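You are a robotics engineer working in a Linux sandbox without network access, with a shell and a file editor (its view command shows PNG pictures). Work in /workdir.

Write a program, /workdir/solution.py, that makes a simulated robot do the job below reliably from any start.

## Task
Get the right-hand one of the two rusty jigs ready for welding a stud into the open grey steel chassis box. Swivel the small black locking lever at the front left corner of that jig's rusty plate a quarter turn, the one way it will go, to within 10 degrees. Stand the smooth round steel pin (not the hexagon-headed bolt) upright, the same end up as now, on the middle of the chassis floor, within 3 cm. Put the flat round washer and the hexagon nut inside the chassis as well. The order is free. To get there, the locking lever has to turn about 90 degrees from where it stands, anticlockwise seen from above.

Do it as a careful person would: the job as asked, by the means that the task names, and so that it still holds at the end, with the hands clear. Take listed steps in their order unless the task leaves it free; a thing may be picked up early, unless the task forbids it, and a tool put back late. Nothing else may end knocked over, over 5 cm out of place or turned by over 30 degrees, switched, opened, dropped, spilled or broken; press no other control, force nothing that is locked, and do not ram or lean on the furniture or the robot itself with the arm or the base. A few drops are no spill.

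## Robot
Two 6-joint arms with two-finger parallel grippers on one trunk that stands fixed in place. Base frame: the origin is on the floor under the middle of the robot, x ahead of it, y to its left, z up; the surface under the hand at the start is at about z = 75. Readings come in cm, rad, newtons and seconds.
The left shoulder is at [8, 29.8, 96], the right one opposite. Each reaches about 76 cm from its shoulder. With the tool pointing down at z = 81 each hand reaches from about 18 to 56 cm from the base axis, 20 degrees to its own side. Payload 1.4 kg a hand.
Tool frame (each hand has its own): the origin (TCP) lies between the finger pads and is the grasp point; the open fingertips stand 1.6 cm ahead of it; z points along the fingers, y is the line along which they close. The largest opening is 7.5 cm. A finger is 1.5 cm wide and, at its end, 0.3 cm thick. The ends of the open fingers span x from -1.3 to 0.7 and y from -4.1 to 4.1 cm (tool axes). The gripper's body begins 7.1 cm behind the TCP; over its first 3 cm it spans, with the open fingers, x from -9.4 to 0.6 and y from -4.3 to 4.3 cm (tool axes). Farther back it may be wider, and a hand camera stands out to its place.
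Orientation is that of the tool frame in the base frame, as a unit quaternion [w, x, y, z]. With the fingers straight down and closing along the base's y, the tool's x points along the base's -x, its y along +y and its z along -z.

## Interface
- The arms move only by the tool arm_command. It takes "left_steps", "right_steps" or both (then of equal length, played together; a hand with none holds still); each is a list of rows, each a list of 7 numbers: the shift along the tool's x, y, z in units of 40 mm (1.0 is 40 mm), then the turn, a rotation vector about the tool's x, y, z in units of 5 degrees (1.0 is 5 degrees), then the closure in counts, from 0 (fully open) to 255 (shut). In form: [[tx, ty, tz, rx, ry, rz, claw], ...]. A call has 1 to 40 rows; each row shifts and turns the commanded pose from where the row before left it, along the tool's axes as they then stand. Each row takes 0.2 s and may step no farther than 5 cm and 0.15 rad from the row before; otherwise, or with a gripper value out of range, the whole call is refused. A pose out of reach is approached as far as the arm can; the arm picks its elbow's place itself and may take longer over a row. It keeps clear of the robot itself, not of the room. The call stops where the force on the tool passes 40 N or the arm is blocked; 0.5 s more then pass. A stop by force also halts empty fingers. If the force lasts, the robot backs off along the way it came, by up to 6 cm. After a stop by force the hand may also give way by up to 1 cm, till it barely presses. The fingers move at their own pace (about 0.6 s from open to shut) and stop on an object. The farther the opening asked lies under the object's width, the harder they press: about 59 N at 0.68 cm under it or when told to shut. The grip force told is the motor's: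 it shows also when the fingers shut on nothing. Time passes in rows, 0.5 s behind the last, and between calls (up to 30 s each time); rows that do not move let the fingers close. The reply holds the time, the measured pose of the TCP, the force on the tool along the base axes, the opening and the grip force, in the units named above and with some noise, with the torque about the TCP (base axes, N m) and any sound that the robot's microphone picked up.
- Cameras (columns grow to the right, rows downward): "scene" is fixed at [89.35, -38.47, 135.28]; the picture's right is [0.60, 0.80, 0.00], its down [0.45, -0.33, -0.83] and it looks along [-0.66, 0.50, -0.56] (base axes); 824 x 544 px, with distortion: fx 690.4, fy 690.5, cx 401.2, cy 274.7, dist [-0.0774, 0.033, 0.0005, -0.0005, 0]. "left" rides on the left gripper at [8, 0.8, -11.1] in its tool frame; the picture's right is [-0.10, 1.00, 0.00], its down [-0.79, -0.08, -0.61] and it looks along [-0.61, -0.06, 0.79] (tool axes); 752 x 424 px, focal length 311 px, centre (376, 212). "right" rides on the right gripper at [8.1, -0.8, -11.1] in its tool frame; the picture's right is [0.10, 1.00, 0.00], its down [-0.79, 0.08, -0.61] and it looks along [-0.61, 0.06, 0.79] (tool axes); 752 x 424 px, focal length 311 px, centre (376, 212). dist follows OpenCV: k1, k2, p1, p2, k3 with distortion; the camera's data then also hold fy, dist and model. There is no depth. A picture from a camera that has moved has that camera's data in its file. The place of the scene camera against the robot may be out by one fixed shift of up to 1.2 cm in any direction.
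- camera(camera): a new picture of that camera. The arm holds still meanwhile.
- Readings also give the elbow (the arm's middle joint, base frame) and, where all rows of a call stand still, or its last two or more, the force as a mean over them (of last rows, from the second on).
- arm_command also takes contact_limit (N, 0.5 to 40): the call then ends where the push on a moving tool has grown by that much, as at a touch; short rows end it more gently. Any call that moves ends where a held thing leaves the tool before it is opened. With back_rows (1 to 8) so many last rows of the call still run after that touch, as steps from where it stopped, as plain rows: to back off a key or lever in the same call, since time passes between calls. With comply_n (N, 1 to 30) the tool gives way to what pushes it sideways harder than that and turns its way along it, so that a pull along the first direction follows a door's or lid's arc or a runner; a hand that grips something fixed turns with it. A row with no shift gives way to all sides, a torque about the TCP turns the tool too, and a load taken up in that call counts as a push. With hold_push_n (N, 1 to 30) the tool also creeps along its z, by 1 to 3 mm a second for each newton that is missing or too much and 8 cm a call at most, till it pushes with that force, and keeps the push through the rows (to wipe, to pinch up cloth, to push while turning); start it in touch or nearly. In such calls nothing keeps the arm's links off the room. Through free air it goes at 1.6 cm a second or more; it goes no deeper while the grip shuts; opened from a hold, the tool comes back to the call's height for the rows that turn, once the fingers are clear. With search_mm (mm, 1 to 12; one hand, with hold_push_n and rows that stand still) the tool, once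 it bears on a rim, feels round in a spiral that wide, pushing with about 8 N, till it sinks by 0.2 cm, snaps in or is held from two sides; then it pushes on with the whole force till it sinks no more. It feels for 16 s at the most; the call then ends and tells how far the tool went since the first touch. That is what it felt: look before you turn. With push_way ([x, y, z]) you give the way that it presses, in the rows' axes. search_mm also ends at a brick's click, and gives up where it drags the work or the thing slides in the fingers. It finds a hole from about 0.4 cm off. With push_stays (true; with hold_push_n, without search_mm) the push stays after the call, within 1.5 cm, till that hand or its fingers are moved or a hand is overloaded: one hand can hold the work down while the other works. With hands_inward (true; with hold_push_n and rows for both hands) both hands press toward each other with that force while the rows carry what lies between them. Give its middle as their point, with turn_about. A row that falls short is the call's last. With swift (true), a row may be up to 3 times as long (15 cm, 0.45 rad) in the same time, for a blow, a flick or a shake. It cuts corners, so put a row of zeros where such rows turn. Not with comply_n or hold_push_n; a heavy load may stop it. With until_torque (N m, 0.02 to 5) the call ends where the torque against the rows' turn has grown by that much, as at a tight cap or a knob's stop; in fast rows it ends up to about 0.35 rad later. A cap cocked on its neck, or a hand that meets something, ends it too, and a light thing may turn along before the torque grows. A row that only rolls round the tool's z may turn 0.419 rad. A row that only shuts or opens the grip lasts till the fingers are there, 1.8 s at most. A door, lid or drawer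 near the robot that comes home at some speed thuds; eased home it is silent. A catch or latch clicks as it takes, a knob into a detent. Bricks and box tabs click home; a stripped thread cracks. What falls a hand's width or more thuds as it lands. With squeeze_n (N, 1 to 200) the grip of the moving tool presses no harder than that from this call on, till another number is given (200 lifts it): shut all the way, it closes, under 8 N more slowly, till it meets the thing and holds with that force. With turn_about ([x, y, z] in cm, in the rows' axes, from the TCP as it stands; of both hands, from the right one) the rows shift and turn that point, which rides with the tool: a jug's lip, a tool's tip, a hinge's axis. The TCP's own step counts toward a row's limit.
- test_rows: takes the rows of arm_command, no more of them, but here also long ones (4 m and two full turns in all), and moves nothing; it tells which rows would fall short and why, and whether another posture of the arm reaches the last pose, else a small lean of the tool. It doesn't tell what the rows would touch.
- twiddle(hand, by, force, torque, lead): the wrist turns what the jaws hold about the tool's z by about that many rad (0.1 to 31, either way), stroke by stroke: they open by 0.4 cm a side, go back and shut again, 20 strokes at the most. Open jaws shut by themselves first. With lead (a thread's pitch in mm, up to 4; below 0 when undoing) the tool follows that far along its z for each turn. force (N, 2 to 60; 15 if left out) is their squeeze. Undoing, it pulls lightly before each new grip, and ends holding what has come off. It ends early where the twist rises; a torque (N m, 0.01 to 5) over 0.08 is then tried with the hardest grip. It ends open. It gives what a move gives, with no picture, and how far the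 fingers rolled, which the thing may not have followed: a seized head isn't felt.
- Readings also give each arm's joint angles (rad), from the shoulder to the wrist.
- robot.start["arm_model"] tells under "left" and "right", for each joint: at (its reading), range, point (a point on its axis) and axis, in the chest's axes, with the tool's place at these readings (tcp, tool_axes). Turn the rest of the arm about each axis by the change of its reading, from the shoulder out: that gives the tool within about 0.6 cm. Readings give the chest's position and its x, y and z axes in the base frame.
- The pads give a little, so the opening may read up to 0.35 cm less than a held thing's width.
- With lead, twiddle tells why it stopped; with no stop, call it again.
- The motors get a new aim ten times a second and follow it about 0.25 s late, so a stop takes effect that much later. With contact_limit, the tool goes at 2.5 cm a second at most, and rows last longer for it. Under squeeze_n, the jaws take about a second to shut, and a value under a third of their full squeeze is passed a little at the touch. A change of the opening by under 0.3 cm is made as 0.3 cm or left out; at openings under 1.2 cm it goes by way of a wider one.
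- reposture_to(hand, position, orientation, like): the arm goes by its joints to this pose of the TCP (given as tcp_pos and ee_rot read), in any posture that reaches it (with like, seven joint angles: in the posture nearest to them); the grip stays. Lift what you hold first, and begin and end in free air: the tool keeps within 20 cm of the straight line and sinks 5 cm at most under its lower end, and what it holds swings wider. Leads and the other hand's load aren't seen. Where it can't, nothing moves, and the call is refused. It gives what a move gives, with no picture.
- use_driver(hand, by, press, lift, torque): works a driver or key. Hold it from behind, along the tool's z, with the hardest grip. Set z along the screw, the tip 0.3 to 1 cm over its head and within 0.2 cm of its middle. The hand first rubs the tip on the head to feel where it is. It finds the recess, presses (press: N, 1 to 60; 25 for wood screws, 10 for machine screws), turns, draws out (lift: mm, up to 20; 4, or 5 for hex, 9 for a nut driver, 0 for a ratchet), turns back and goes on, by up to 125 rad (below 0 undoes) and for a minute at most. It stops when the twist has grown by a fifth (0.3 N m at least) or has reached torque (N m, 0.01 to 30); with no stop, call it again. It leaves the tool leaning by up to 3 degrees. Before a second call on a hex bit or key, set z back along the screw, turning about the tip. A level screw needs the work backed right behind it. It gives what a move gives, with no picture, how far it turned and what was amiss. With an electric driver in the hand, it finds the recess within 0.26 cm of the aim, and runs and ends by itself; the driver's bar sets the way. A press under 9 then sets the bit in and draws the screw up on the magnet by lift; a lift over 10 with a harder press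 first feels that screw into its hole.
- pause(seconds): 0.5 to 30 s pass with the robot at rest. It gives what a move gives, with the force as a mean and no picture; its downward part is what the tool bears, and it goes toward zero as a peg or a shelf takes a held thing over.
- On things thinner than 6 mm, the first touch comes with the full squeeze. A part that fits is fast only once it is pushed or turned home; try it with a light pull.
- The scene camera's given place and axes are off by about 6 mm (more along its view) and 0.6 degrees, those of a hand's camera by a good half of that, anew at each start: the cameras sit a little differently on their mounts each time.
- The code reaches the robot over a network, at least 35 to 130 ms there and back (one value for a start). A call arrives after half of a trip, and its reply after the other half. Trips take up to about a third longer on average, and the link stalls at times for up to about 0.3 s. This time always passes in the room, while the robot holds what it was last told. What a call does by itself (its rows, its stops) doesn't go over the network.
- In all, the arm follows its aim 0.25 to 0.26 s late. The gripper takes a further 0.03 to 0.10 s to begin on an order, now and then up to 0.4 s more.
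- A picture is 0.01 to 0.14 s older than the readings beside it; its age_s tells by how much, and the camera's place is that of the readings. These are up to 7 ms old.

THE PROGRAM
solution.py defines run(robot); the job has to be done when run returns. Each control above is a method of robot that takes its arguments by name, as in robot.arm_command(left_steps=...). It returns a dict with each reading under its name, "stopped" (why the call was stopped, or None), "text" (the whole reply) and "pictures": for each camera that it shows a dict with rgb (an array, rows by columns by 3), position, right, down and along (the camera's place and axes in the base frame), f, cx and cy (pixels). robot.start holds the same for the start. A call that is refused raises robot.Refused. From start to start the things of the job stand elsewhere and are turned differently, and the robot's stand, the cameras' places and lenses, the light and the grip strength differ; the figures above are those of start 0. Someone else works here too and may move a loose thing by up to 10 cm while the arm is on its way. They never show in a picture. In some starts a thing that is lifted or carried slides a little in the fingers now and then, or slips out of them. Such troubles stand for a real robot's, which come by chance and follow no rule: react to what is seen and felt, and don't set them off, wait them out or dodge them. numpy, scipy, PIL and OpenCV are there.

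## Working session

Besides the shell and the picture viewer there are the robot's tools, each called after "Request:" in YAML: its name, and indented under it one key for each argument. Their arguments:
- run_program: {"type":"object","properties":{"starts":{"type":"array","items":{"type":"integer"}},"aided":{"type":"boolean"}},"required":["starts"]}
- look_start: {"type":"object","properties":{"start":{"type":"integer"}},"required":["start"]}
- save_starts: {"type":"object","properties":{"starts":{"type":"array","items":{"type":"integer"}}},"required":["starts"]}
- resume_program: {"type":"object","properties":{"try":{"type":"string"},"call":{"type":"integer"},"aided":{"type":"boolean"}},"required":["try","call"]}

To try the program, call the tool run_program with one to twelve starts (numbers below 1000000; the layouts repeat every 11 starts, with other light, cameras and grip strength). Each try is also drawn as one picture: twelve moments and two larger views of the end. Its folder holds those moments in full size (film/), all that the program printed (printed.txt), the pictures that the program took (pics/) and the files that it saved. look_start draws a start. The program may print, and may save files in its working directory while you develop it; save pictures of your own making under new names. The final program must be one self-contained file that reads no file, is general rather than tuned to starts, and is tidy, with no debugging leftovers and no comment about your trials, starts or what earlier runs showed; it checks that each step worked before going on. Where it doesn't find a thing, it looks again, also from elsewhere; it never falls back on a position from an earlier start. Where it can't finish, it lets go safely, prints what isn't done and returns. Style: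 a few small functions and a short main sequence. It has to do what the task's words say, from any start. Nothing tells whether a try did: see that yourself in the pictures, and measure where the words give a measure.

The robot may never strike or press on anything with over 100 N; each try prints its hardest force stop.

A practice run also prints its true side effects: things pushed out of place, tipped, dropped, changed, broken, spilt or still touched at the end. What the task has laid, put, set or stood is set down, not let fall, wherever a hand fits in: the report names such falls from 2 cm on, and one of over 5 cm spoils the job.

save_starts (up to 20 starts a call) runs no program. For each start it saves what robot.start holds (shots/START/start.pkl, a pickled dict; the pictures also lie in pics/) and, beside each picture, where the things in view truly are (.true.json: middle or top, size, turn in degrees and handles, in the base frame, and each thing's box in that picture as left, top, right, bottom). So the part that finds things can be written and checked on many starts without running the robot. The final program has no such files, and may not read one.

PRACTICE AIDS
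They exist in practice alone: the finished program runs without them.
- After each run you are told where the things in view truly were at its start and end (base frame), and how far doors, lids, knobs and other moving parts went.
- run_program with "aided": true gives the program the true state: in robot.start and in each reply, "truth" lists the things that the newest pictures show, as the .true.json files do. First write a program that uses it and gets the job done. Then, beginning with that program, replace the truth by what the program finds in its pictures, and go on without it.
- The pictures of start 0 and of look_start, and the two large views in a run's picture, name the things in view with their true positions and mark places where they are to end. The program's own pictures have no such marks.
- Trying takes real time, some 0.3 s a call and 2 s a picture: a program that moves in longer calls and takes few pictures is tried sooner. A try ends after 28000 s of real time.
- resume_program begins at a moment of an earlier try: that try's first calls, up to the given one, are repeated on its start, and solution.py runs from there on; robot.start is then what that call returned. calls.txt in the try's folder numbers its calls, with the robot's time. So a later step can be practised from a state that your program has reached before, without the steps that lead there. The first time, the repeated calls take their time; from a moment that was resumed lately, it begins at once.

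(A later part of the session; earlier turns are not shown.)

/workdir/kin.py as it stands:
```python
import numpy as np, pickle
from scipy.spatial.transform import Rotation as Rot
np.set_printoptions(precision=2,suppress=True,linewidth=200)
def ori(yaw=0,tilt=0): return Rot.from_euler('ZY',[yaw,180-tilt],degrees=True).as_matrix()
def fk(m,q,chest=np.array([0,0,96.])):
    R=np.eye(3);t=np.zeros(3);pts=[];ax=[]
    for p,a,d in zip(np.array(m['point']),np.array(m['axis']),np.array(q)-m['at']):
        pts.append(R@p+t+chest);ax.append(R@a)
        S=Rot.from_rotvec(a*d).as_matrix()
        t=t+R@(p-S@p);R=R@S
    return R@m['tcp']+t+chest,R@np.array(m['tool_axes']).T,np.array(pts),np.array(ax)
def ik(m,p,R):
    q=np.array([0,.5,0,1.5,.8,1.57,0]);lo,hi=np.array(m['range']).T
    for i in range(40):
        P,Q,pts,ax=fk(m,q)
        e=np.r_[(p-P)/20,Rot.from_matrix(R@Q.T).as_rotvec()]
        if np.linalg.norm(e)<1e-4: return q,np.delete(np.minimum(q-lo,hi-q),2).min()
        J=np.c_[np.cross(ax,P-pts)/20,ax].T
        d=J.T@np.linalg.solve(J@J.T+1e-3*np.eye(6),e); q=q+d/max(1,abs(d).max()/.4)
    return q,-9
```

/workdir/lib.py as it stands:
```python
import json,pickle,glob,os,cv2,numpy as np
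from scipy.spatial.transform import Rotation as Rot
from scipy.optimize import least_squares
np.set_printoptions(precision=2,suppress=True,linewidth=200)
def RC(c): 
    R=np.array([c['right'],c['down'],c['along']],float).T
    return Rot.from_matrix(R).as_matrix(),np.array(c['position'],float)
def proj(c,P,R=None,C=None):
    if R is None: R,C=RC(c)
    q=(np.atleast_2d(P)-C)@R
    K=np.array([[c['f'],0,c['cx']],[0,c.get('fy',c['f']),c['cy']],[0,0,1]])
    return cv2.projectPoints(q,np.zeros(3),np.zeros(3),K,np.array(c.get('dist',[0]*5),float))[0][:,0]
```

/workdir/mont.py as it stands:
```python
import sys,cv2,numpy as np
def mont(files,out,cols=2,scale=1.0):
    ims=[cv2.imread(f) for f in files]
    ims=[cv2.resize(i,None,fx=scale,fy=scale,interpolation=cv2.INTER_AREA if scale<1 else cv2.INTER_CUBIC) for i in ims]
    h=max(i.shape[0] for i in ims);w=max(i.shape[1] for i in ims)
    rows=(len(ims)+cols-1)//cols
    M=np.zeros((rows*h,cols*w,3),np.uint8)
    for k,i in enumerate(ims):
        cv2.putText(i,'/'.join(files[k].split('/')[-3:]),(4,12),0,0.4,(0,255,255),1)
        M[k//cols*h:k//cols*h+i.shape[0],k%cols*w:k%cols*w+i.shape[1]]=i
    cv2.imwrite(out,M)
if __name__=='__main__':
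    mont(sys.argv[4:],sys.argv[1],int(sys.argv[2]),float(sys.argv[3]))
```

View /workdir/v/a.png

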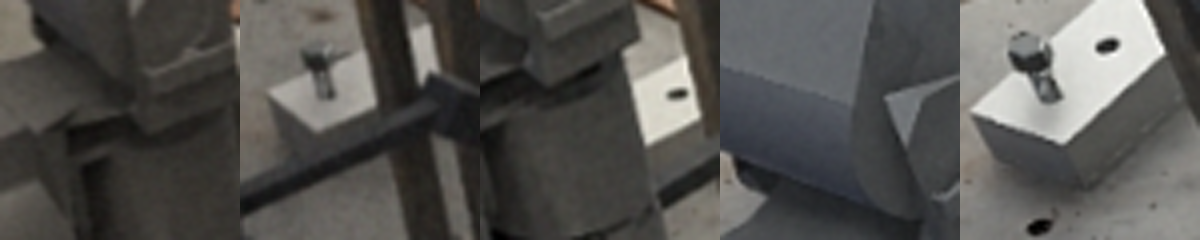

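```bash
cd /workdir; cat > armlib.py <<'E'
LOG=[]
class Arm:
    def __init__(s,robot,side):
        s.robot,s.side,s.r=robot,side,robot.start
        s.m=robot.start['arm_model'][side]; s.claw=0; s.base=np.array(s.m['point'][0])
    def pose(s):
        return np.array(s.r[s.side+'_tcp_pos']),Rot.from_quat(np.roll(s.r[s.side+'_ee_rot'],-1)).as_matrix()
    def az(s,p): return np.degrees(np.arctan2(p[1]-s.base[1],p[0]-s.base[0]))
    def go(s,p,R,step=3,**kw):
        p=np.array(p,float);p0,R0=s.pose();rv=Rot.from_matrix(R0.T@R).as_rotvec()
        n=int(max(1,np.ceil(np.linalg.norm(p-p0)/step),np.ceil(np.linalg.norm(rv)/0.12)))
        Rs=[R0@Rot.from_rotvec(rv*i/n).as_matrix() for i in range(n+1)]
        mg=min(ik(s.m,p0+(p-p0)*i/n,Rs[i])[1] for i in range(1,n+1))
        if mg<0.005: print('SKIP',s.side,p,mg); return False
        rows=[[*(Rs[i].T@(p-p0)/n/4),*(np.degrees(rv)/n/5),s.claw] for i in range(n)]
        rows+=[[0]*6+[s.claw]]*2
        s.r=s.robot.arm_command(**{s.side+'_steps':[[float(x) for x in r] for r in rows]},**kw)
        q,Q=s.pose()
        print(s.side,p,'err',q-p,np.degrees(Rot.from_matrix(Q@R.T).as_rotvec()),s.r['stopped'],s.r[s.side+'_ft_force'],[l for l in s.r['text'].split('\n') if 'reach' in l or 'short' in l])
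        return True
    def pic(s,cam=None):
        r=s.robot.camera(camera=cam or s.side); LOG.append((s.side,cam or s.side,r,s.r)); return r
E
cat kin.py armlib.py > solution.py; cat >> solution.py <<'E'
def run(robot):
    L,Rr=Arm(robot,'left'),Arm(robot,'right')
    T={t['name']:t for t in robot.start['truth'][::-1]}
    for a in (L,Rr): a.go([*a.pose()[0][:2],100],ori(0,10))
    for a,sg in ((L,1),(Rr,-1)):
        a.go([26,28*sg,101],ori(0,5))
    L.pic('scene')
    c=np.array(T['steel chassis']['centre']);v=np.array(T['locking lever']['pivot'])
    for a,sg in ((L,1),(Rr,-1)):
        P=[((24,22*sg,101),0,2),((24,10*sg,101),0,3),((26,0,99),-30*sg,3),((30,-8*sg,97),None,15),((36,8*sg,100),None,10),((c[0]-5,c[1]+4*sg,100),None,30),((c[0],c[1],95),None,35),((c[0],c[1],90),None,35),((c[0],c[1],95),None,35),((36,8*sg,100),None,10)]
        if sg==1:
            P+=[((v[0],v[1],95),None,0),((v[0],v[1],89),None,10),((v[0]-2,v[1],89),-80,0),((v[0]-2,v[1],95),-80,0)]
            for n in ('washer','nut'):
                w=T[n]['centre'];P+=[((w[0],w[1],95),None,5),((w[0]-1,w[1],86),None,5),((w[0],w[1],95),None,5)]
        w=T['stop pin']['centre']
        P+=[((w[0],w[1],97),None,30),((w[0],w[1],92),None,30),((w[0],w[1],87),None,30),((w[0],w[1],97),None,30)]
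        for p,yaw,t in P:
            if a.go(p,ori(a.az(p) if yaw is None else yaw,t)): a.pic()
        a.go([26,28*sg,101],ori(0,5))
    L.go([36,12,100],ori(0,10)); L.pic('scene')
    Rr.go([34,-14,98],ori(80,55)); Rr.pic()
    L.claw=255;L.go([36,12,100],ori(-30,10)); L.pic('scene'); L.pic();Rr.pic()
    L.claw=128;L.go([36,12,100],ori(-70,10)); L.pic('scene'); L.pic();Rr.pic()
    pickle.dump((robot.start,LOG),open('log.pkl','wb'))
    print('\n'*3000)
E
sed -i "s/print('\\\\n'\*3000)/print(' '*2600)/" solution.py; tail -2 solution.py
```

```text
    pickle.dump((robot.start,LOG),open('log.pkl','wb'))
    print(' '*2600)
```

Request:
run_program:
  starts: [2,0]
  aided: true

```text
start 2: the program ran to its end; ended at 99 s after 95 calls; force stops 0; side effects: none; picture: runs/003_start2/film.png
truly, at the start (base frame, cm): locking lever middle [34.8, 13.1, 82.6], turned to 0.0 degrees (shut 0.0, open 90.0); stop pin middle [28.5, -8.9, 77.9], turned -62.0 degrees; steel chassis middle [49.5, -1.5, 84.6], turned -90.0 degrees; washer middle [39.1, 31.0, 75.1], turned 103.0 degrees; nut middle [27.4, -2.9, 75.4], turned 147.0 degrees; right swing clamp arm middle [47.6, -22.4, 90.5], turned to 0.0 degrees (shut 0.0, open 90.0); right swing clamp rod middle [51.6, -22.4, 87.3], slid to 0.0 (shut 0.0, open 1.2); air tube offcut middle [44.2, -38.8, 75.3], turned -90.0 degrees; start box lead middle [26.5, -31.0, 74.4]; steel strip middle [55.4, -36.7, 75.1], turned -72.0 degrees; red start button middle [51.1, -49.2, 82.8], slid to -0.0 (shut 0.0, open 0.4); bolt middle [28.0, -15.7, 75.9], turned -90.0 degrees; start button box middle [50.4, -48.5, 78.9], turned -48.0 degrees; left swing clamp arm middle [48.5, 20.0, 91.7], turned to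 0.0 degrees (shut 0.0, open 90.0); left swing clamp rod middle [46.2, 20.0, 87.5], slid to 0.0 (shut 0.0, open 3.0); hammer middle [47.8, -72.0, 76.5], turned -105.0 degrees
truly, at the end (base frame, cm): locking lever middle [34.8, 13.1, 82.6], turned to 0.0 degrees (shut 0.0, open 90.0); stop pin middle [28.5, -8.9, 77.9], turned -62.0 degrees; steel chassis middle [49.5, -1.5, 84.6], turned -90.0 degrees; washer middle [39.1, 31.0, 75.1], turned 103.0 degrees; nut middle [27.4, -2.9, 75.4], turned 147.0 degrees; left swing clamp arm middle [48.5, 20.0, 91.7], turned to 0.0 degrees (shut 0.0, open 90.0); right swing clamp arm middle [47.6, -22.4, 90.5], turned to 0.0 degrees (shut 0.0, open 90.0); left swing clamp rod middle [46.2, 20.0, 87.5], slid to 0.0 (shut 0.0, open 3.0); right swing clamp rod middle [51.6, -22.4, 87.3], slid to 0.0 (shut 0.0, open 1.2); bolt middle [28.0, -15.7, 75.9], turned -90.0 degrees; start box lead middle [26.5, -31.0, 74.4]; earth lead middle [25.9, 4.1, 67.6]; air tube offcut middle [44.2, -38.8, 75.3], turned -90.0 degrees; steel strip middle [55.4, -36.7, 75.1], turned -72.0 degrees; red start button middle [51.1, -49.2, 82.8], slid to -0.0 (shut 0.0, open 0.4); start button box middle [50.4, -48.5, 78.9], turned -48.0 degrees
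truly, parts that move: locking lever turns from 0 (shut) to 90 (open) degrees: 0 at the start, 0 to 0 on the way, 0 at the end; right swing clamp arm turns from 0 (shut) to 90 (open) degrees: 0 at the start, 0 to 0 on the way, 0 at the end; right swing clamp rod slides from 0 (shut) to 12 (open) mm: 0 at the start, 0 to 0 on the way, 0 at the end; red start button slides from 0 (shut) to 4 (open) mm: -0 at the start, -0 to -0 on the way, -0 at the end; left swing clamp arm turns from 0 (shut) to 90 (open) degrees: 0 at the start, 0 to 0 on the way, 0 at the end; left swing clamp rod slides from 0 (shut) to 30 (open) mm: 0 at the start, 0 to 0 on the way, 0 at the end; rear jig near clamp rod slides from 0 (shut) to 25 (open) mm: 0 at the start, 0 to 0 on the way, 0 at the end; rear jig near clamp arm turns from 0 (shut) to 90 (open) degrees: 0 at the start, 0 to 0 on the way, 0 at the end

start 0: the program ran to its end; ended at 103 s after 95 calls; force stops 0; side effects: none; picture: runs/003_start0/film.png
truly, at the start (base frame, cm): locking lever middle [34.8, 13.1, 82.6], turned to 0.0 degrees (shut 0.0, open 90.0); stop pin middle [29.0, 9.2, 77.9], turned 123.0 degrees; steel chassis middle [49.5, -1.5, 84.6], turned -90.0 degrees; washer middle [28.9, 35.1, 75.1], turned -120.0 degrees; nut middle [26.5, 21.3, 75.4], turned 113.0 degrees; right swing clamp arm middle [47.6, -22.4, 90.5], turned to 0.0 degrees (shut 0.0, open 90.0); right swing clamp rod middle [51.6, -22.4, 87.3], slid to 0.0 (shut 0.0, open 1.2); air tube offcut middle [44.2, -38.8, 75.3], turned -90.0 degrees; start box lead middle [26.5, -31.0, 74.4]; steel strip middle [55.4, -36.7, 75.1], turned -72.0 degrees; red start button middle [51.1, -49.2, 82.8], slid to -0.0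 (shut 0.0, open 0.4); left swing clamp arm middle [48.5, 20.0, 91.7], turned to 0.0 degrees (shut 0.0, open 90.0); start button box middle [50.4, -48.5, 78.9], turned -48.0 degrees; left swing clamp rod middle [46.2, 20.0, 87.5], slid to 0.0 (shut 0.0, open 3.0); bolt middle [28.0, -6.2, 75.9], turned -90.0 degrees; foot switch middle [33.6, 54.6, 79.3], turned -90.0 degrees
truly, at the end (base frame, cm): locking lever middle [34.8, 13.1, 82.6], turned to 0.0 degrees (shut 0.0, open 90.0); stop pin middle [29.0, 9.2, 77.9], turned 123.0 degrees; steel chassis middle [49.5, -1.5, 84.6], turned -90.0 degrees; washer middle [28.9, 35.1, 75.1], turned -120.0 degrees; nut middle [26.5, 21.3, 75.4], turned 113.0 degrees; left swing clamp arm middle [48.5, 20.0, 91.7], turned to 0.0 degrees (shut 0.0, open 90.0); right swing clamp arm middle [47.6, -22.4, 90.5], turned to 0.0 degrees (shut 0.0, open 90.0); left swing clamp rod middle [46.2, 20.0, 87.5], slid to 0.0 (shut 0.0, open 3.0); right swing clamp rod middle [51.6, -22.4, 87.3], slid to 0.0 (shut 0.0, open 1.2); bolt middle [28.0, -6.2, 75.9], turned -90.0 degrees; start box lead middle [26.5, -31.0, 74.4]; air tube offcut middle [44.2, -38.8, 75.3], turned -90.0 degrees; earth lead middle [25.9, 4.1, 67.6]; start button box middle [50.4, -48.5, 78.9], turned -48.0 degrees; pedal lead middle [25.6, 38.9, 66.1]; rear jig near clamp rod middle [52.9, 52.1, 88.3], slid to 0.0 (shut 0.0, open 2.5)
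truly, parts that move: locking lever turns from 0 (shut) to 90 (open) degrees: 0 at the start, 0 to 0 on the way, 0 at the end; right swing clamp arm turns from 0 (shut) to 90 (open) degrees: 0 at the start, 0 to 0 on the way, 0 at the end; right swing clamp rod slides from 0 (shut) to 12 (open) mm: 0 at the start, 0 to 0 on the way, 0 at the end; red start button slides from 0 (shut) to 4 (open) mm: -0 at the start, -0 to -0 on the way, -0 at the end; left swing clamp arm turns from 0 (shut) to 90 (open) degrees: 0 at the start, 0 to 0 on the way, 0 at the end; left swing clamp rod slides from 0 (shut) to 30 (open) mm: 0 at the start, 0 to 0 on the way, 0 at the end; rear jig near clamp rod slides from 0 (shut) to 25 (open) mm: 0 at the start, 0 to 0 on the way, 0 at the end; rear jig near clamp arm turns from 0 (shut) to 90 (open) degrees: 0 at the start, 0 to 0 on the way, 0 at the end
```

```bash
cd /workdir; cut -c1-130 runs/003_start2/printed.txt | head -36; F=($(ls runs/003_start2/pics/*.png)); echo ${F[@]##*/}; python3 mont.py v/a.png 2 1 ${F[@]: -8:6}
```

```text
left [ 27.24  18.98 100.  ] err [ 0.08 -0.12  0.06] [-0.32  0.48 -0.26] None [3.4, -0.6, 3.0] []
right [ 39.74 -30.18 100.  ] err [-0.11  0.01 -0.44] [-0.24  0.94  0.09] None [0.0, 0.9, -1.5] []
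left [ 26.  28. 101.] err [ 0.12  0.01 -0.13] [ 0.79 -0.84  0.26] None [2.7, -0.1, 1.8] []
right [ 26. -28. 101.] err [0.26 0.02 0.28] [ 0.45 -1.42  0.25] None [2.2, -1.0, 1.1] []
left [ 24.  22. 101.] err [-0.26  0.27  0.07] [ 0.    0.4  -0.11] None [-1.1, 1.1, -1.5] []
left [ 24.  10. 101.] err [-0.33  0.07  0.22] [-0.57  0.59 -0.01] None [-1.8, 2.3, -2.2] []
left [26.  0. 99.] err [ 0.34 -0.17  0.11] [-0.07 -0.54  0.57] None [-2.7, 3.8, -1.8] []
left [30. -8. 97.] err [-0.08  0.3   0.09] [ 0.74 -0.11 -0.1 ] None [-3.0, 4.9, -1.8] []
left [ 36.   8. 100.] err [ 0.3  -0.4  -0.74] [-0.18  0.03 -0.38] None [2.8, -1.5, 0.3] []
left [ 44.5   2.5 100. ] err [-0.39  0.07  0.63] [-0.43  0.2  -0.03] None [-2.0, 0.6, -0.7] []
left [49.5 -1.5 95. ] err [-0.01  0.05  0.09] [0.01 0.26 0.1 ] None [-0.8, 0.7, 0.1] []
left [49.5 -1.5 90. ] err [ 0.32 -0.23  0.52] [-0.45 -0.58  0.29] None [0.7, -0.7, 1.5] []
left [49.5 -1.5 95. ] err [-0.22  0.17 -1.97] [ 1.09  1.02 -0.15] None [0.4, 0.1, -2.4] []
left [ 36.   8. 100.] err [0.66 0.08 0.56] [-0.65 -1.03 -0.39] None [3.8, -2.7, 1.9] []
left [34.8 12.3 95. ] err [-0.55 -0.01  0.44] [-0.06 -0.22 -0.11] None [1.5, -2.1, 1.3] []
left [34.8 12.3 89. ] err [-0.16 -0.07 -0.44] [0.43 0.82 0.01] None [2.8, -2.5, 0.3] []
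left [32.8 12.3 89. ] err [0.1  0.17 0.3 ] [-0.53 -0.45  0.71] None [-3.2, 3.0, -1.4] []
left [32.8 12.3 95. ] err [-0.04  0.   -0.64] [ 0.43  0.69 -0.02] None [0.1, 1.2, -1.4] []
left [39.1 31.  95. ] err [-0.02 -0.1   0.6 ] [-0.04 -0.62 -0.59] None [-3.9, -1.1, -0.5] []
left [38.1 31.  86. ] err [ 0.36 -0.18  0.34] [ 0.06 -0.62 -0.29] None [1.5, 0.4, 0.8] []
left [39.1 31.  95. ] err [-0.17  0.06 -0.92] [-0.11  1.33  0.22] None [-0.9, -0.5, -2.4] []
left [27.4 -2.9 95. ] err [0.13 0.15 0.54] [-0.51 -0.83  0.72] None [-3.4, 4.4, -1.6] []
left [26.4 -2.9 86. ] err [ 0.39 -0.08  0.41] [-0.1  -0.45  0.26] None [0.9, -1.3, 0.6] []
left [27.4 -2.9 95. ] err [-0.3   0.07 -1.15] [ 1.38  0.84 -0.84] None [-0.6, -1.0, -1.7] []
left [28.5 -8.9 97. ] err [ 0.15 -0.08  0.44] [-0.49  0.35  0.2 ] None [3.3, -3.8, 1.7] []
left [28.5 -8.9 92. ] err [ 0.13 -0.17  1.05] [-1.35 -0.98 -0.  ] None [1.3, 0.2, 2.9] []
left [28.5 -8.9 87. ] err [-0.13  0.17 -0.12] [ 0.48  0.01 -0.06] None [0.3, -0.5, 2.9] []
left [28.5 -8.9 97. ] err [ 0.09  0.13 -1.51] [1.28 0.52 0.05] None [-0.2, 0.8, -2.2] []
left [ 26.  28. 101.] err [-0.13  0.06  0.23] [-0.35 -0.16  0.21] None [-1.7, -0.7, -1.8] []
right [ 24. -22. 101.] err [-0.26 -0.03 -0.08] [ 0.24  0.4  -0.34] None [-0.6, -1.0, 0.1] []
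right [ 24. -10. 101.] err [-0.17 -0.12 -0.05] [-0.01  0.48  0.34] None [-2.3, -3.7, -2.5] []
right [26.  0. 99.] err [ 0.31 -0.02  0.13] [ 0.06 -0.89 -1.05] None [-2.2, -5.2, -2.2] []
right [30.  8. 97.] err [-0.16 -0.07  0.07] [-0.51  0.4   0.17] None [-3.8, -4.9, -0.7] []
right [ 36.  -8. 100.] err [ 0.29  0.34 -0.68] [-0.17  0.4   0.26] None [0.8, 1.3, -1.1] []
right [ 44.5  -5.5 100. ] err [-0.08  0.11  0.11] [-0.06  0.14  0.36] None [4.2, 1.7, 2.3] []
right [49.5 -1.5 95. ] err [-0.26 -0.44  0.34] [-0.23  0.1  -0.16] None [-4.5, -3.6, -1.3] []
000_left.png 000_right.png 000_scene.png 006_scene.png 008_left.png 010_left.png 013_left.png 015_left.png 017_left.png 020_left.png 022_left.png 024_left.png 026_left.png 029_left.png 031_left.png 033_left.png 036_left.png 038_left.png 041_left.png 043_left.png 045_left.png 048_left.png 050_left.png 052_left.png 055_left.png 057_left.png 059_left.png 062_left.png 066_right.png 068_right.png 070_right.png 073_right.png 075_right.png 077_right.png 080_right.png 082_right.png 084_right.png 087_right.png 089_right.png 091_right.png 093_right.png 096_right.png 100_scene.png 102_right.png 105_scene.png 106_left.png 107_right.png 109_scene.png 110_left.png 111_right.png
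```

View /workdir/v/a.png

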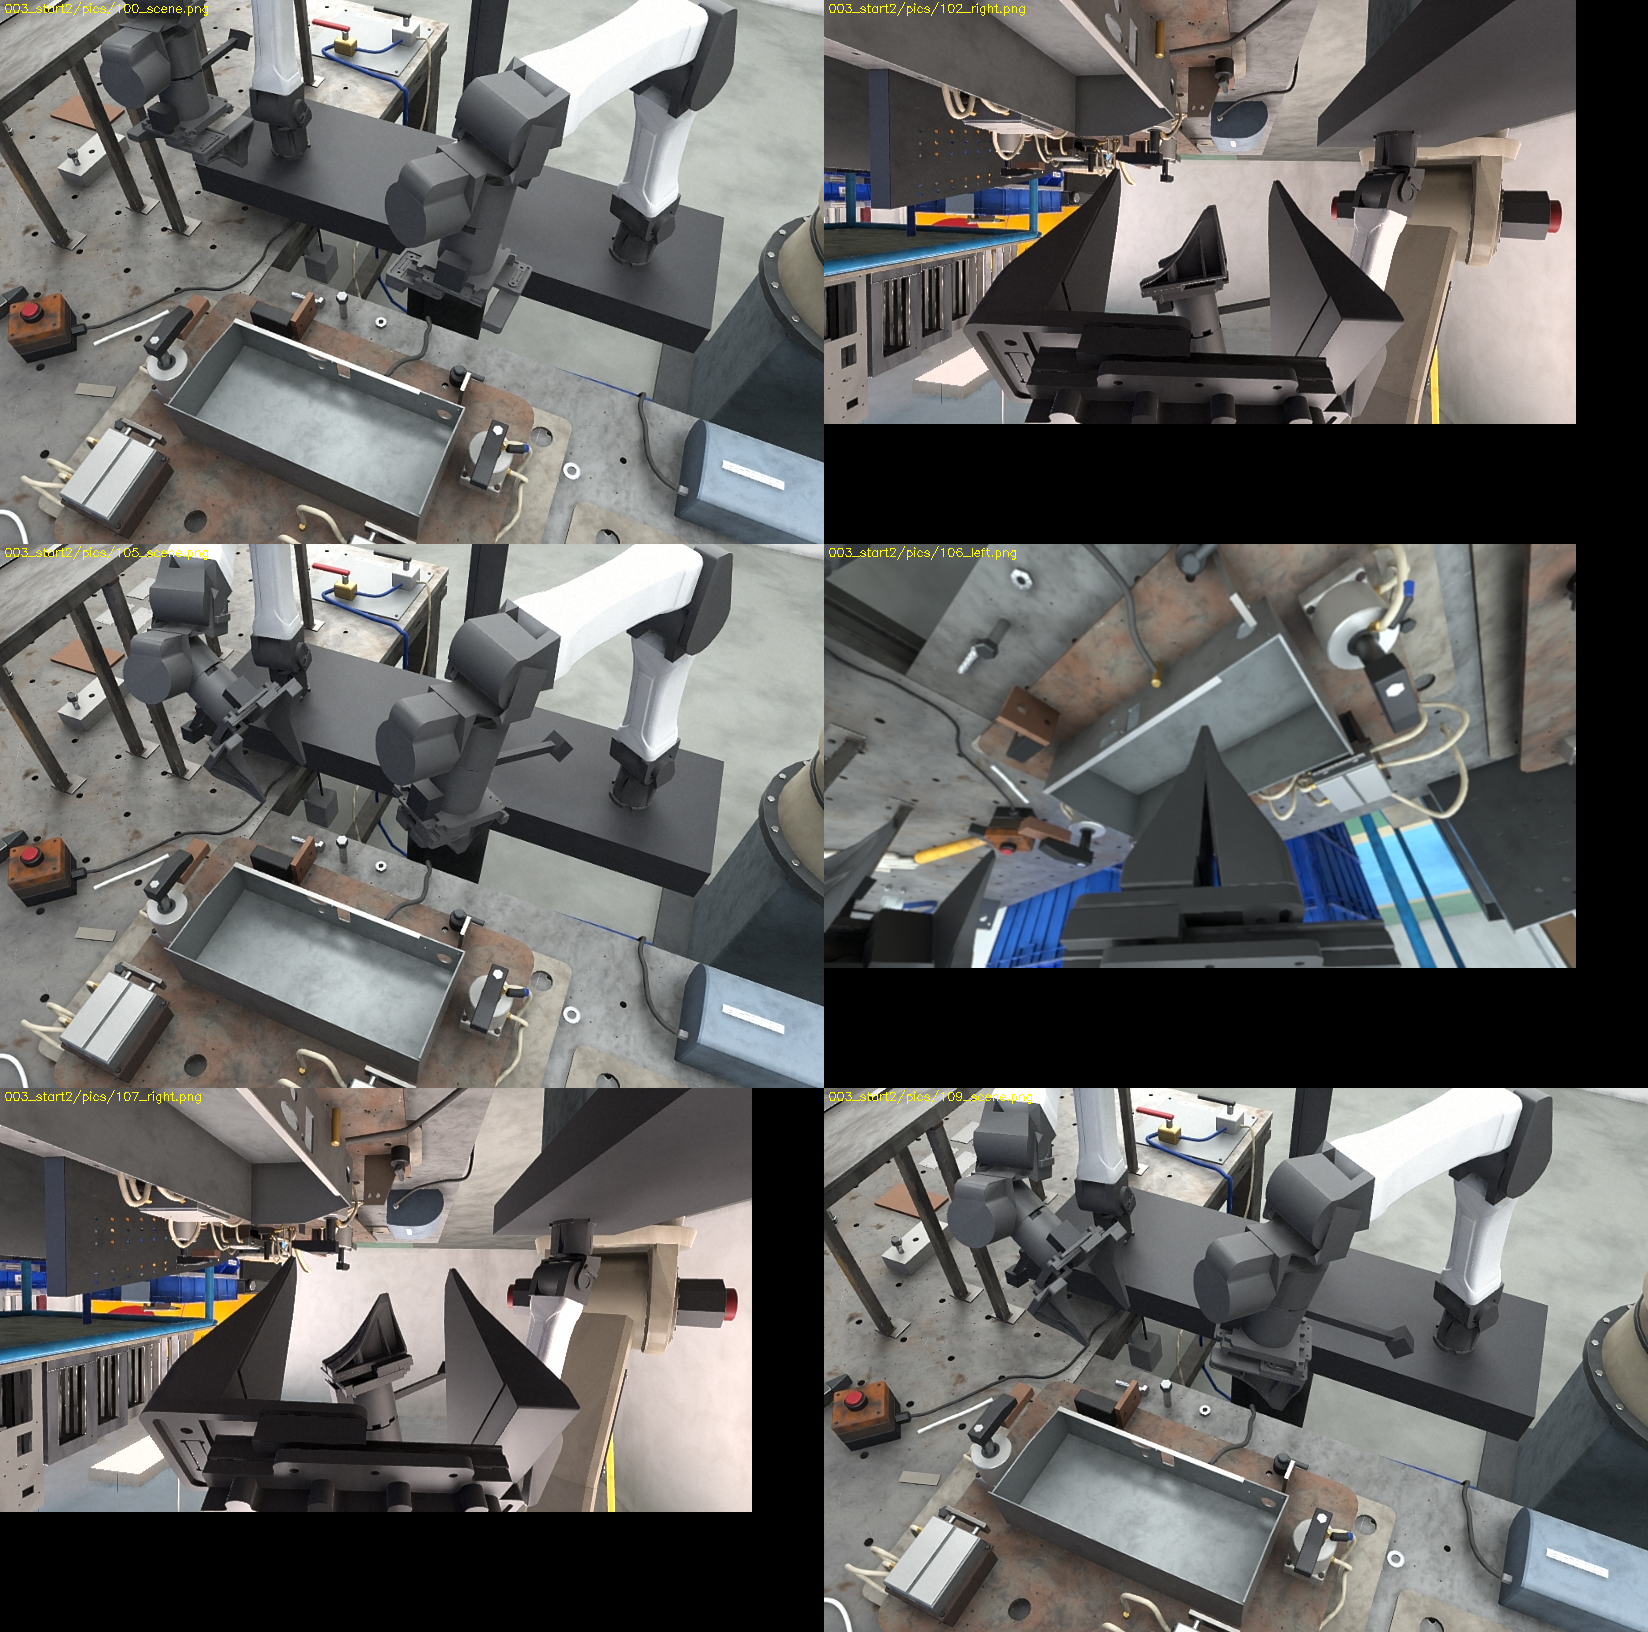

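```bash
cd /workdir; python3 mont.py v/a.png 2 1 $(ls runs/003_start0/pics/*left.png | sed -n '7p;9p;13p;14p;17p;20p;23p;24p')
python3 - <<'E'
import cv2,numpy as np
a=cv2.imread('/workdir/runs/003_start2/pics/102_right.png')
o=[cv2.resize(a[190:360,300:470][::-1,::-1],None,fx=4,fy=4,interpolation=cv2.INTER_CUBIC),cv2.resize(a[0:170,310:480][::-1,::-1],None,fx=4,fy=4,interpolation=cv2.INTER_CUBIC)]
cv2.imwrite('/workdir/v/b.png',(255*(np.hstack(o)/255)**.6).astype(np.uint8))
E
```

```text
(no output)
```

View /workdir/v/a.png

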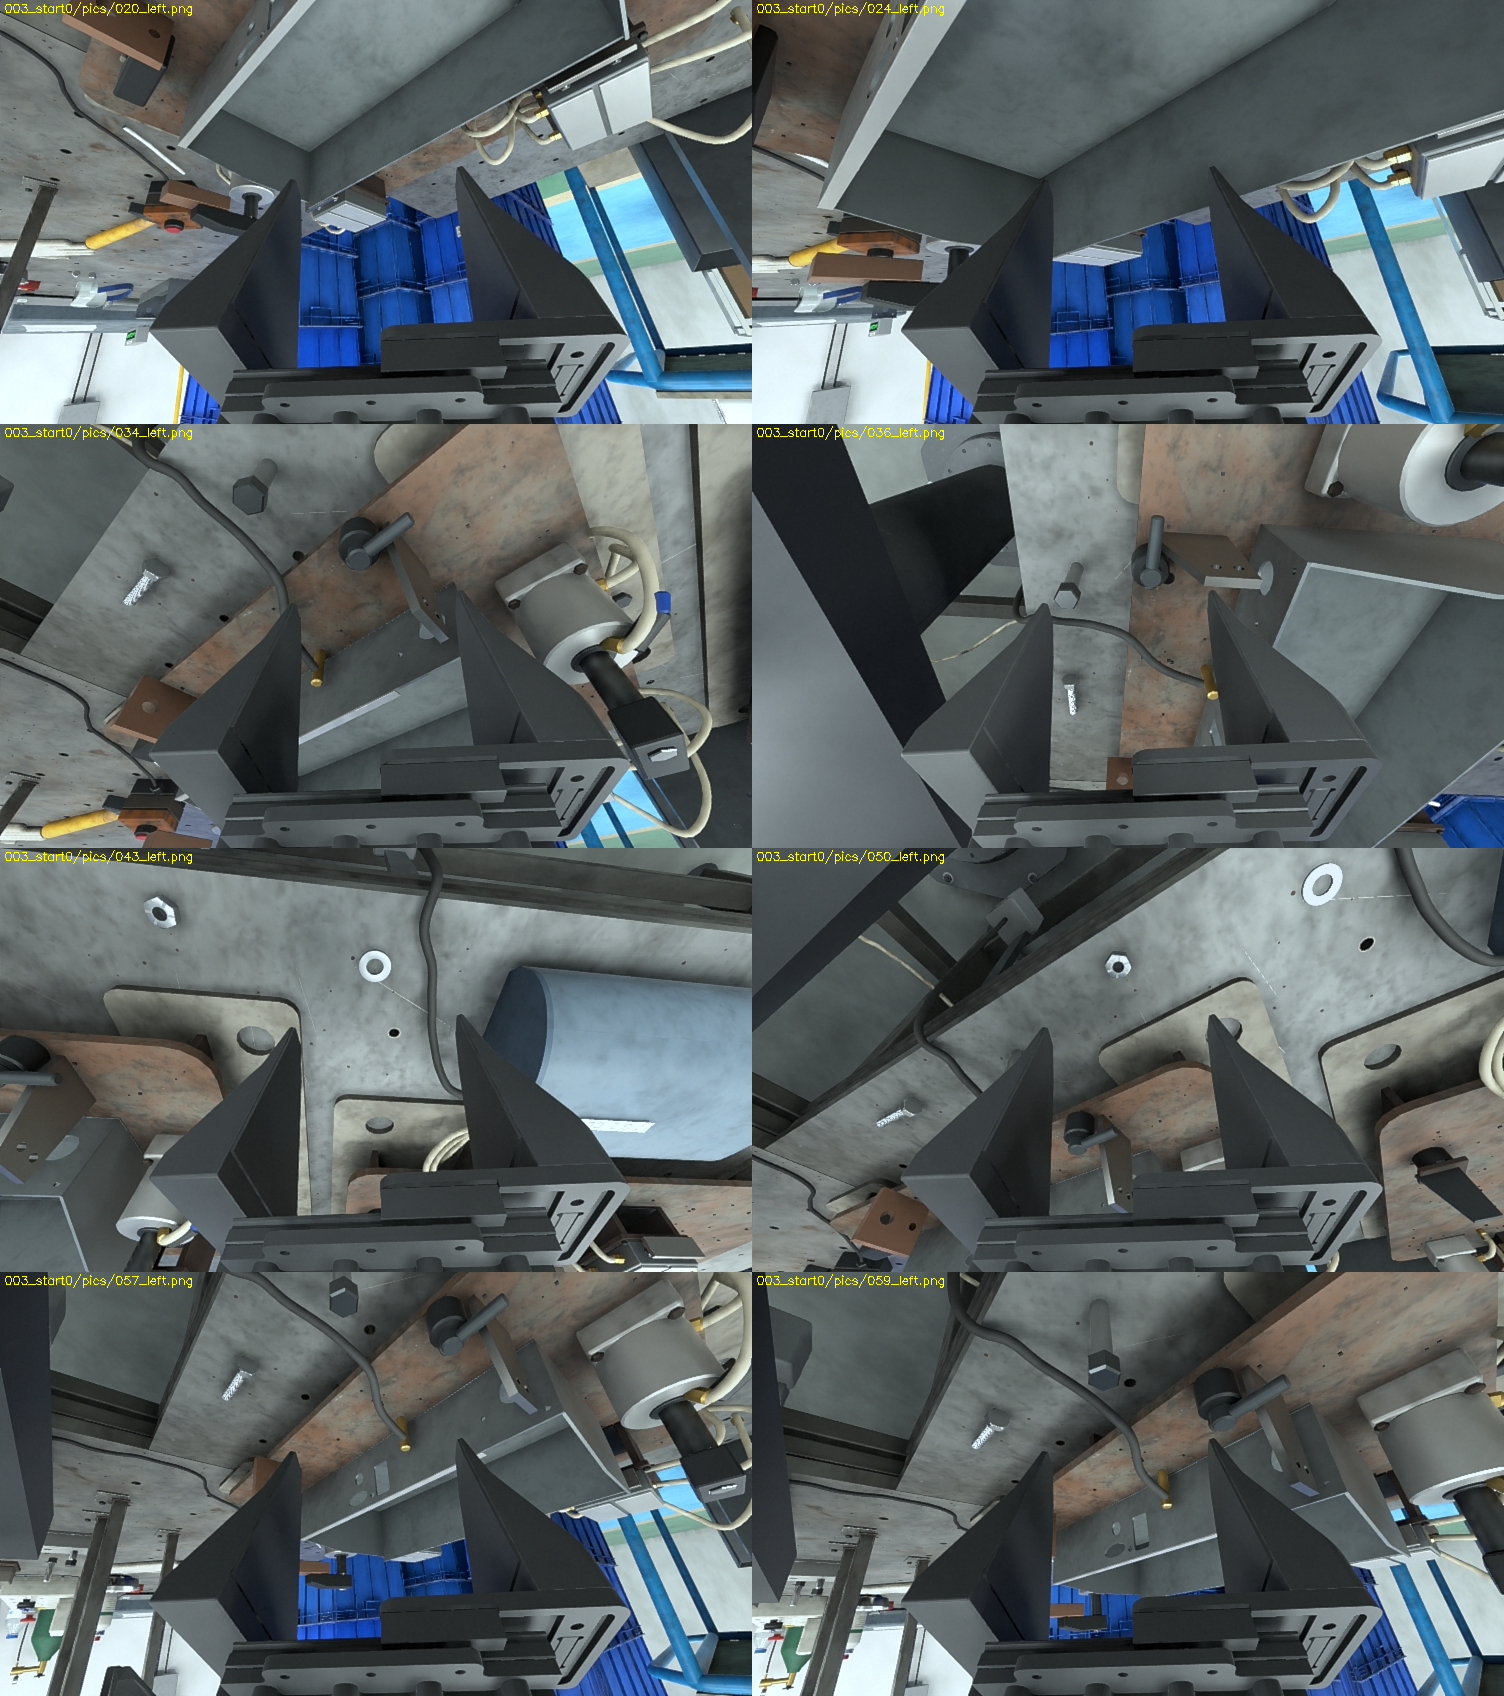

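View /workdir/v/b.png

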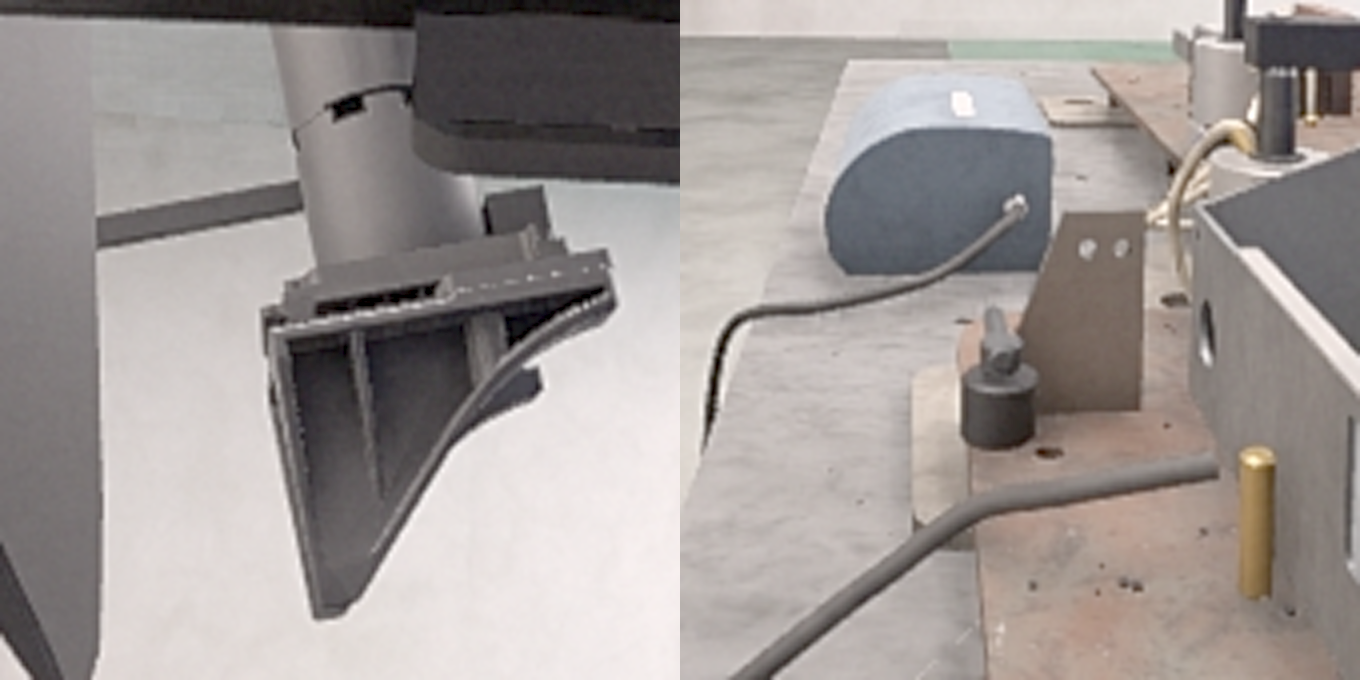

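```bash
cd /workdir; cat > man.py <<'E'
from lib import *
from kin import fk
LSD=cv2.createLineSegmentDetector()
def rays(c,uv):
    K=np.array([[c['f'],0,c['cx']],[0,c.get('fy',c['f']),c['cy']],[0,0,1]])
    q=cv2.undistortPoints(np.array(uv,float).reshape(-1,1,2),K,np.array(c.get('dist',[0]*5),float))[:,0]
    q=np.c_[q,np.ones(len(q))];return q/np.linalg.norm(q,axis=1)[:,None]
def level(c,hand=True,dbg=False):
    g=cv2.cvtColor(c['rgb'],cv2.COLOR_RGB2GRAY)
    S=LSD.detect(g)[0][:,0]
    L=np.hypot(*(S[:,:2]-S[:,2:]).T);mid=(S[:,:2]+S[:,2:])/2
    k=L>20
    if hand: k&=~((mid[:,1]>160)&(abs(mid[:,0]-376)<110+(mid[:,1]-160)*1.1)&((abs(mid[:,0]-376)>65)|(mid[:,1]>305)))
    S,L=S[k],L[k]
    a,b=rays(c,S[:,:2]+.5),rays(c,S[:,2:]+.5)
    n=np.cross(a,b);m=a+b;m/=np.linalg.norm(m,axis=1)[:,None];ln=np.linalg.norm(n,axis=1)
    R0,_=RC(c)
    def off(w):
        R=Rot.from_rotvec(w).as_matrix()@R0
        e=(n@R.T)/np.sqrt(1.001-(m@R.T)**2)*c['f']
        return e[np.arange(len(e)),abs(e).argmin(1)]
    best=None
    for w in [np.zeros(3)]+[s*.06*e for e in np.eye(3) for s in(1,-1)]:
        for sc in (.04,.015):
            w=least_squares(lambda w:np.sqrt(L)*(lambda e:e/np.sqrt(1+e*e))(off(w)/(.4+sc*L)),w,method='lm',max_nfev=60).x
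        r=least_squares(lambda w:np.sqrt(L)*(lambda e:e/np.sqrt(1+e*e))(off(w)/(.6+.004*L)),w,method='lm')
        if best is None or r.cost<best.cost: best=r
    w=best.x
    sd=np.degrees(np.sqrt(np.diag(np.linalg.inv(best.jac.T@best.jac))))*3
    return w,sd,(L*(abs(off(w))<1)).sum()
def shape(t):
    c=np.array(t['centre']);y=np.radians(t.get('yaw',0))
    def ring(r,z,n,ph=0): a=ph+np.arange(n)*2*np.pi/n; return np.c_[c[0]+r*np.cos(a),c[1]+r*np.sin(a),np.full(n,z)]
    z0=t.get('foot_top_z',[0])[0]
    if t['name']=='washer': return np.r_[ring(1.2,z0,24),ring(1.2,z0+.25,24)]
    if t['name']=='nut': return np.r_[ring(.924,z0,6,y),ring(.924,z0+.82,6,y)]
    if t['name']=='stop pin' and c[1]>-50: return np.r_[ring(.5,z0,24),ring(.924,z0+5,6,y),ring(.924,z0+5.8,6,y)]
    if t['name'] in('steel chassis','steel strip'): return c+(np.array([[i,j,k] for i in(-1,1) for j in(-1,1) for k in(-1,1)])*np.array(t['size'])/2)@Rot.from_euler('z',y).as_matrix().T
def boxes(truth,cam):
    o=[]
    for t in truth:
        b=t.get('box') or t.get('boxes',{}).get(cam)
        if b and shape(t) is not None: o.append((t['name'],shape(t),np.array(b,float)))
    return o
if __name__=='__main__':
    import sys
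    st,LOG=pickle.load(open(sys.argv[1]+'/log.pkl','rb'))
    print(LOG[2][2]['truth'][1]); print(os.listdir(sys.argv[1]+'/pics')[:5])
    for side,cam,r,a in LOG:
        c=r['pictures'][cam];w,sd,inl=level(c,cam!='scene')
        print(cam,np.array(a[side+'_tcp_pos']).round(),np.degrees(w),'tool',np.degrees(w)@Rot.from_quat(np.roll(a[side+'_ee_rot'],-1)).as_matrix(),'sd',sd,int(inl))
E
python3 man.py runs/003_start2
```

```text
{'name': 'stop pin', 'centre': [28.5, -8.9, 77.9], 'size': [1.9, 1.6, 5.8], 'yaw': -62.0, 'tilt': 0, 'foot_top_z': [75.0, 80.8]}
['100_scene.json', '093_right.json', '109_scene.png', '024_left.png', '043_left.json']
scene [ 26.  28. 101.] [ 0.93  0.05 -0.17] tool [-0.9   0.05  0.27] sd [0.05 0.08 0.04] 8241
left [ 24.  22. 101.] [-1.75 -3.5  -3.7 ] tool [ 1.85 -3.5   3.65] sd [0.15 0.15 0.08] 4379
left [ 24.  10. 101.] [-2.25 -2.28 -3.58] tool [ 2.4  -2.25  3.51] sd [0.13 0.13 0.07] 4107
left [26. -0. 99.] [-2.37 -1.85 -3.54] tool [ 1.36 -2.79  3.45] sd [0.1  0.09 0.05] 4376
left [30. -8. 97.] [-2.   -2.12 -3.68] tool [ 0.2  -2.86  3.72] sd [0.07 0.12 0.05] 3991
left [36.  8. 99.] [-1.78 -2.73 -3.84] tool [ 0.47 -3.24  3.83] sd [0.1  0.13 0.06] 4523
left [ 44.   3. 101.] [-0.52 -3.76 -3.87] tool [ 0.42 -3.33  4.25] sd [0.06 0.09 0.07] 6446
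left [49. -1. 95.] [-0.22 -3.79 -3.71] tool [ 0.45 -3.19  4.22] sd [0.06 0.1  0.07] 5229
left [50. -2. 91.] [-0.18 -3.79 -3.7 ] tool [ 0.49 -3.19  4.21] sd [0.07 0.11 0.05] 4150
left [49. -1. 93.] [-0.23 -3.69 -3.72] tool [ 0.4  -3.13  4.19] sd [0.06 0.11 0.05] 4445
left [ 37.   8. 101.] [-1.71 -2.85 -3.82] tool [ 0.42 -3.32  3.81] sd [0.09 0.11 0.05] 4973
left [34. 12. 95.] [-2.12 -2.63 -3.96] tool [ 0.44 -3.36  3.95] sd [0.12 0.12 0.05] 3565
left [35. 12. 89.] [-1.68 -2.94 -3.98] tool [ 0.52 -3.38  3.95] sd [0.09 0.14 0.06] 2806
left [33. 12. 89.] [-2.43 -2.2  -3.65] tool [-1.68 -2.82  3.65] sd [0.07 0.15 0.07] 2185
left [33. 12. 94.] [-2.54 -2.09 -3.64] tool [-1.65 -2.82  3.66] sd [0.07 0.12 0.06] 2386
left [39. 31. 96.] [-0.24 -4.05 -3.86] tool [ 0.69 -4.04  3.82] sd [0.13 0.17 0.08] 3682
left [38. 31. 86.] [-0.54 -3.8  -3.94] tool [ 1.02 -3.79  3.85] sd [0.1  0.13 0.05] 2965
left [39. 31. 94.] [-0.55 -3.77 -3.93] tool [ 0.93 -3.75  3.89] sd [0.13 0.16 0.08] 3339
left [28. -3. 96.] [-2.48 -1.81 -3.7 ] tool [ 0.25 -3.09  3.68] sd [0.08 0.15 0.05] 3314
left [27. -3. 86.] [-2.43 -2.01 -3.62] tool [-0.08 -3.15  3.62] sd [0.07 0.16 0.05] 2579
left [27. -3. 94.] [-2.55 -1.74 -3.94] tool [ 0.12 -3.09  3.94] sd [0.08 0.16 0.05] 2991
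left [29. -9. 97.] [-1.54 -2.95 -3.6 ] tool [ 0.29 -2.78  4.02] sd [0.07 0.1  0.06] 4679
left [29. -9. 93.] [-1.48 -2.83 -3.53] tool [ 0.4  -2.71  3.9 ] sd [0.06 0.11 0.05] 4730
left [28. -9. 87.] [-1.52 -2.72 -3.73] tool [ 0.45 -2.69  4.02] sd [0.04 0.1  0.05] 4500
left [29. -9. 95.] [-1.43 -2.78 -3.72] tool [ 0.29 -2.64  4.06] sd [0.06 0.1  0.05] 4831
right [ 24. -22. 101.] [ 1.47 -0.08 -2.75] tool [-1.4  -0.08  2.79] sd [0.15 0.09 0.08] 4630
right [ 24. -10. 101.] [ 0.9   0.35 -2.68] tool [-0.79  0.34  2.72] sd [0.09 0.13 0.07] 4412
right [26. -0. 99.] [ 0.54  0.62 -2.77] tool [-0.59  0.3   2.82] sd [0.1  0.1  0.04] 4333
right [30.  8. 97.] [ 0.31  1.47 -2.45] tool [-0.76  0.52  2.73] sd [0.07 0.12 0.04] 3788
right [36. -8. 99.] [ 0.97  1.03 -2.35] tool [-0.98  0.24  2.55] sd [0.09 0.18 0.06] 4900
right [ 44.  -5. 100.] [ 1.57  1.33 -1.46] tool [-1.04  0.26  2.28] sd [0.08 0.13 0.07] 5260
right [49. -2. 95.] [ 1.66  1.43 -1.52] tool [-0.91  0.3   2.48] sd [0.06 0.09 0.07] 5460
right [50. -1. 91.] [ 1.6   1.4  -1.48] tool [-0.81  0.3   2.44] sd [0.07 0.09 0.06] 4267
right [49. -2. 94.] [ 1.52  1.36 -1.54] tool [-0.83  0.3   2.4 ] sd [0.07 0.09 0.07] 4638
right [ 36.  -8. 100.] [ 1.07  0.9  -2.41] tool [-0.95  0.08  2.62] sd [0.09 0.17 0.06] 4918
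right [28. -9. 97.] [ 1.28  1.63 -1.77] tool [-0.87  0.31  2.57] sd [0.05 0.11 0.04] 5944
right [29. -9. 92.] [ 1.31  1.48 -1.57] tool [-0.89  0.18  2.36] sd [0.05 0.1  0.03] 5965
right [28. -9. 87.] [ 1.22  1.43 -1.54] tool [-0.85  0.21  2.26] sd [0.04 0.12 0.02] 5722
right [28. -9. 96.] [ 1.2   1.5  -1.69] tool [-0.84  0.28  2.4 ] sd [0.05 0.1  0.04] 5939
scene [ 36.  12. 100.] [ 0.9   0.1  -0.17] tool [-0.85  0.11  0.32] sd [0.06 0.08 0.04] 7627
right [ 34. -14.  98.] [ 0.71  2.37 -1.03] tool [-0.59 -0.27  2.6 ] sd [0.05 0.11 0.06] 4438
scene [ 36.  12. 100.] [ 0.92  0.1  -0.17] tool [-0.71  0.53  0.3 ] sd [0.06 0.08 0.04] 7419
left [ 36.  12. 100.] [-1.3  -2.88 -3.64] tool [ 0.35 -3.19  3.6 ] sd [0.14 0.12 0.06] 3375
right [ 34. -14.  98.] [ 0.7   2.2  -1.04] tool [-0.49 -0.3   2.47] sd [0.05 0.11 0.06] 4860
scene [ 36.  12. 100.] [ 0.88  0.1  -0.13] tool [-0.18  0.86  0.17] sd [0.06 0.08 0.04] 7383
left [ 36.  12. 100.] [-1.96 -2.99 -3.82] tool [-1.41 -2.87  4.14] sd [0.06 0.14 0.04] 4804
right [ 34. -14.  98.] [ 0.73  2.26 -1.04] tool [-0.53 -0.31  2.52] sd [0.05 0.1  0.06] 4805
```

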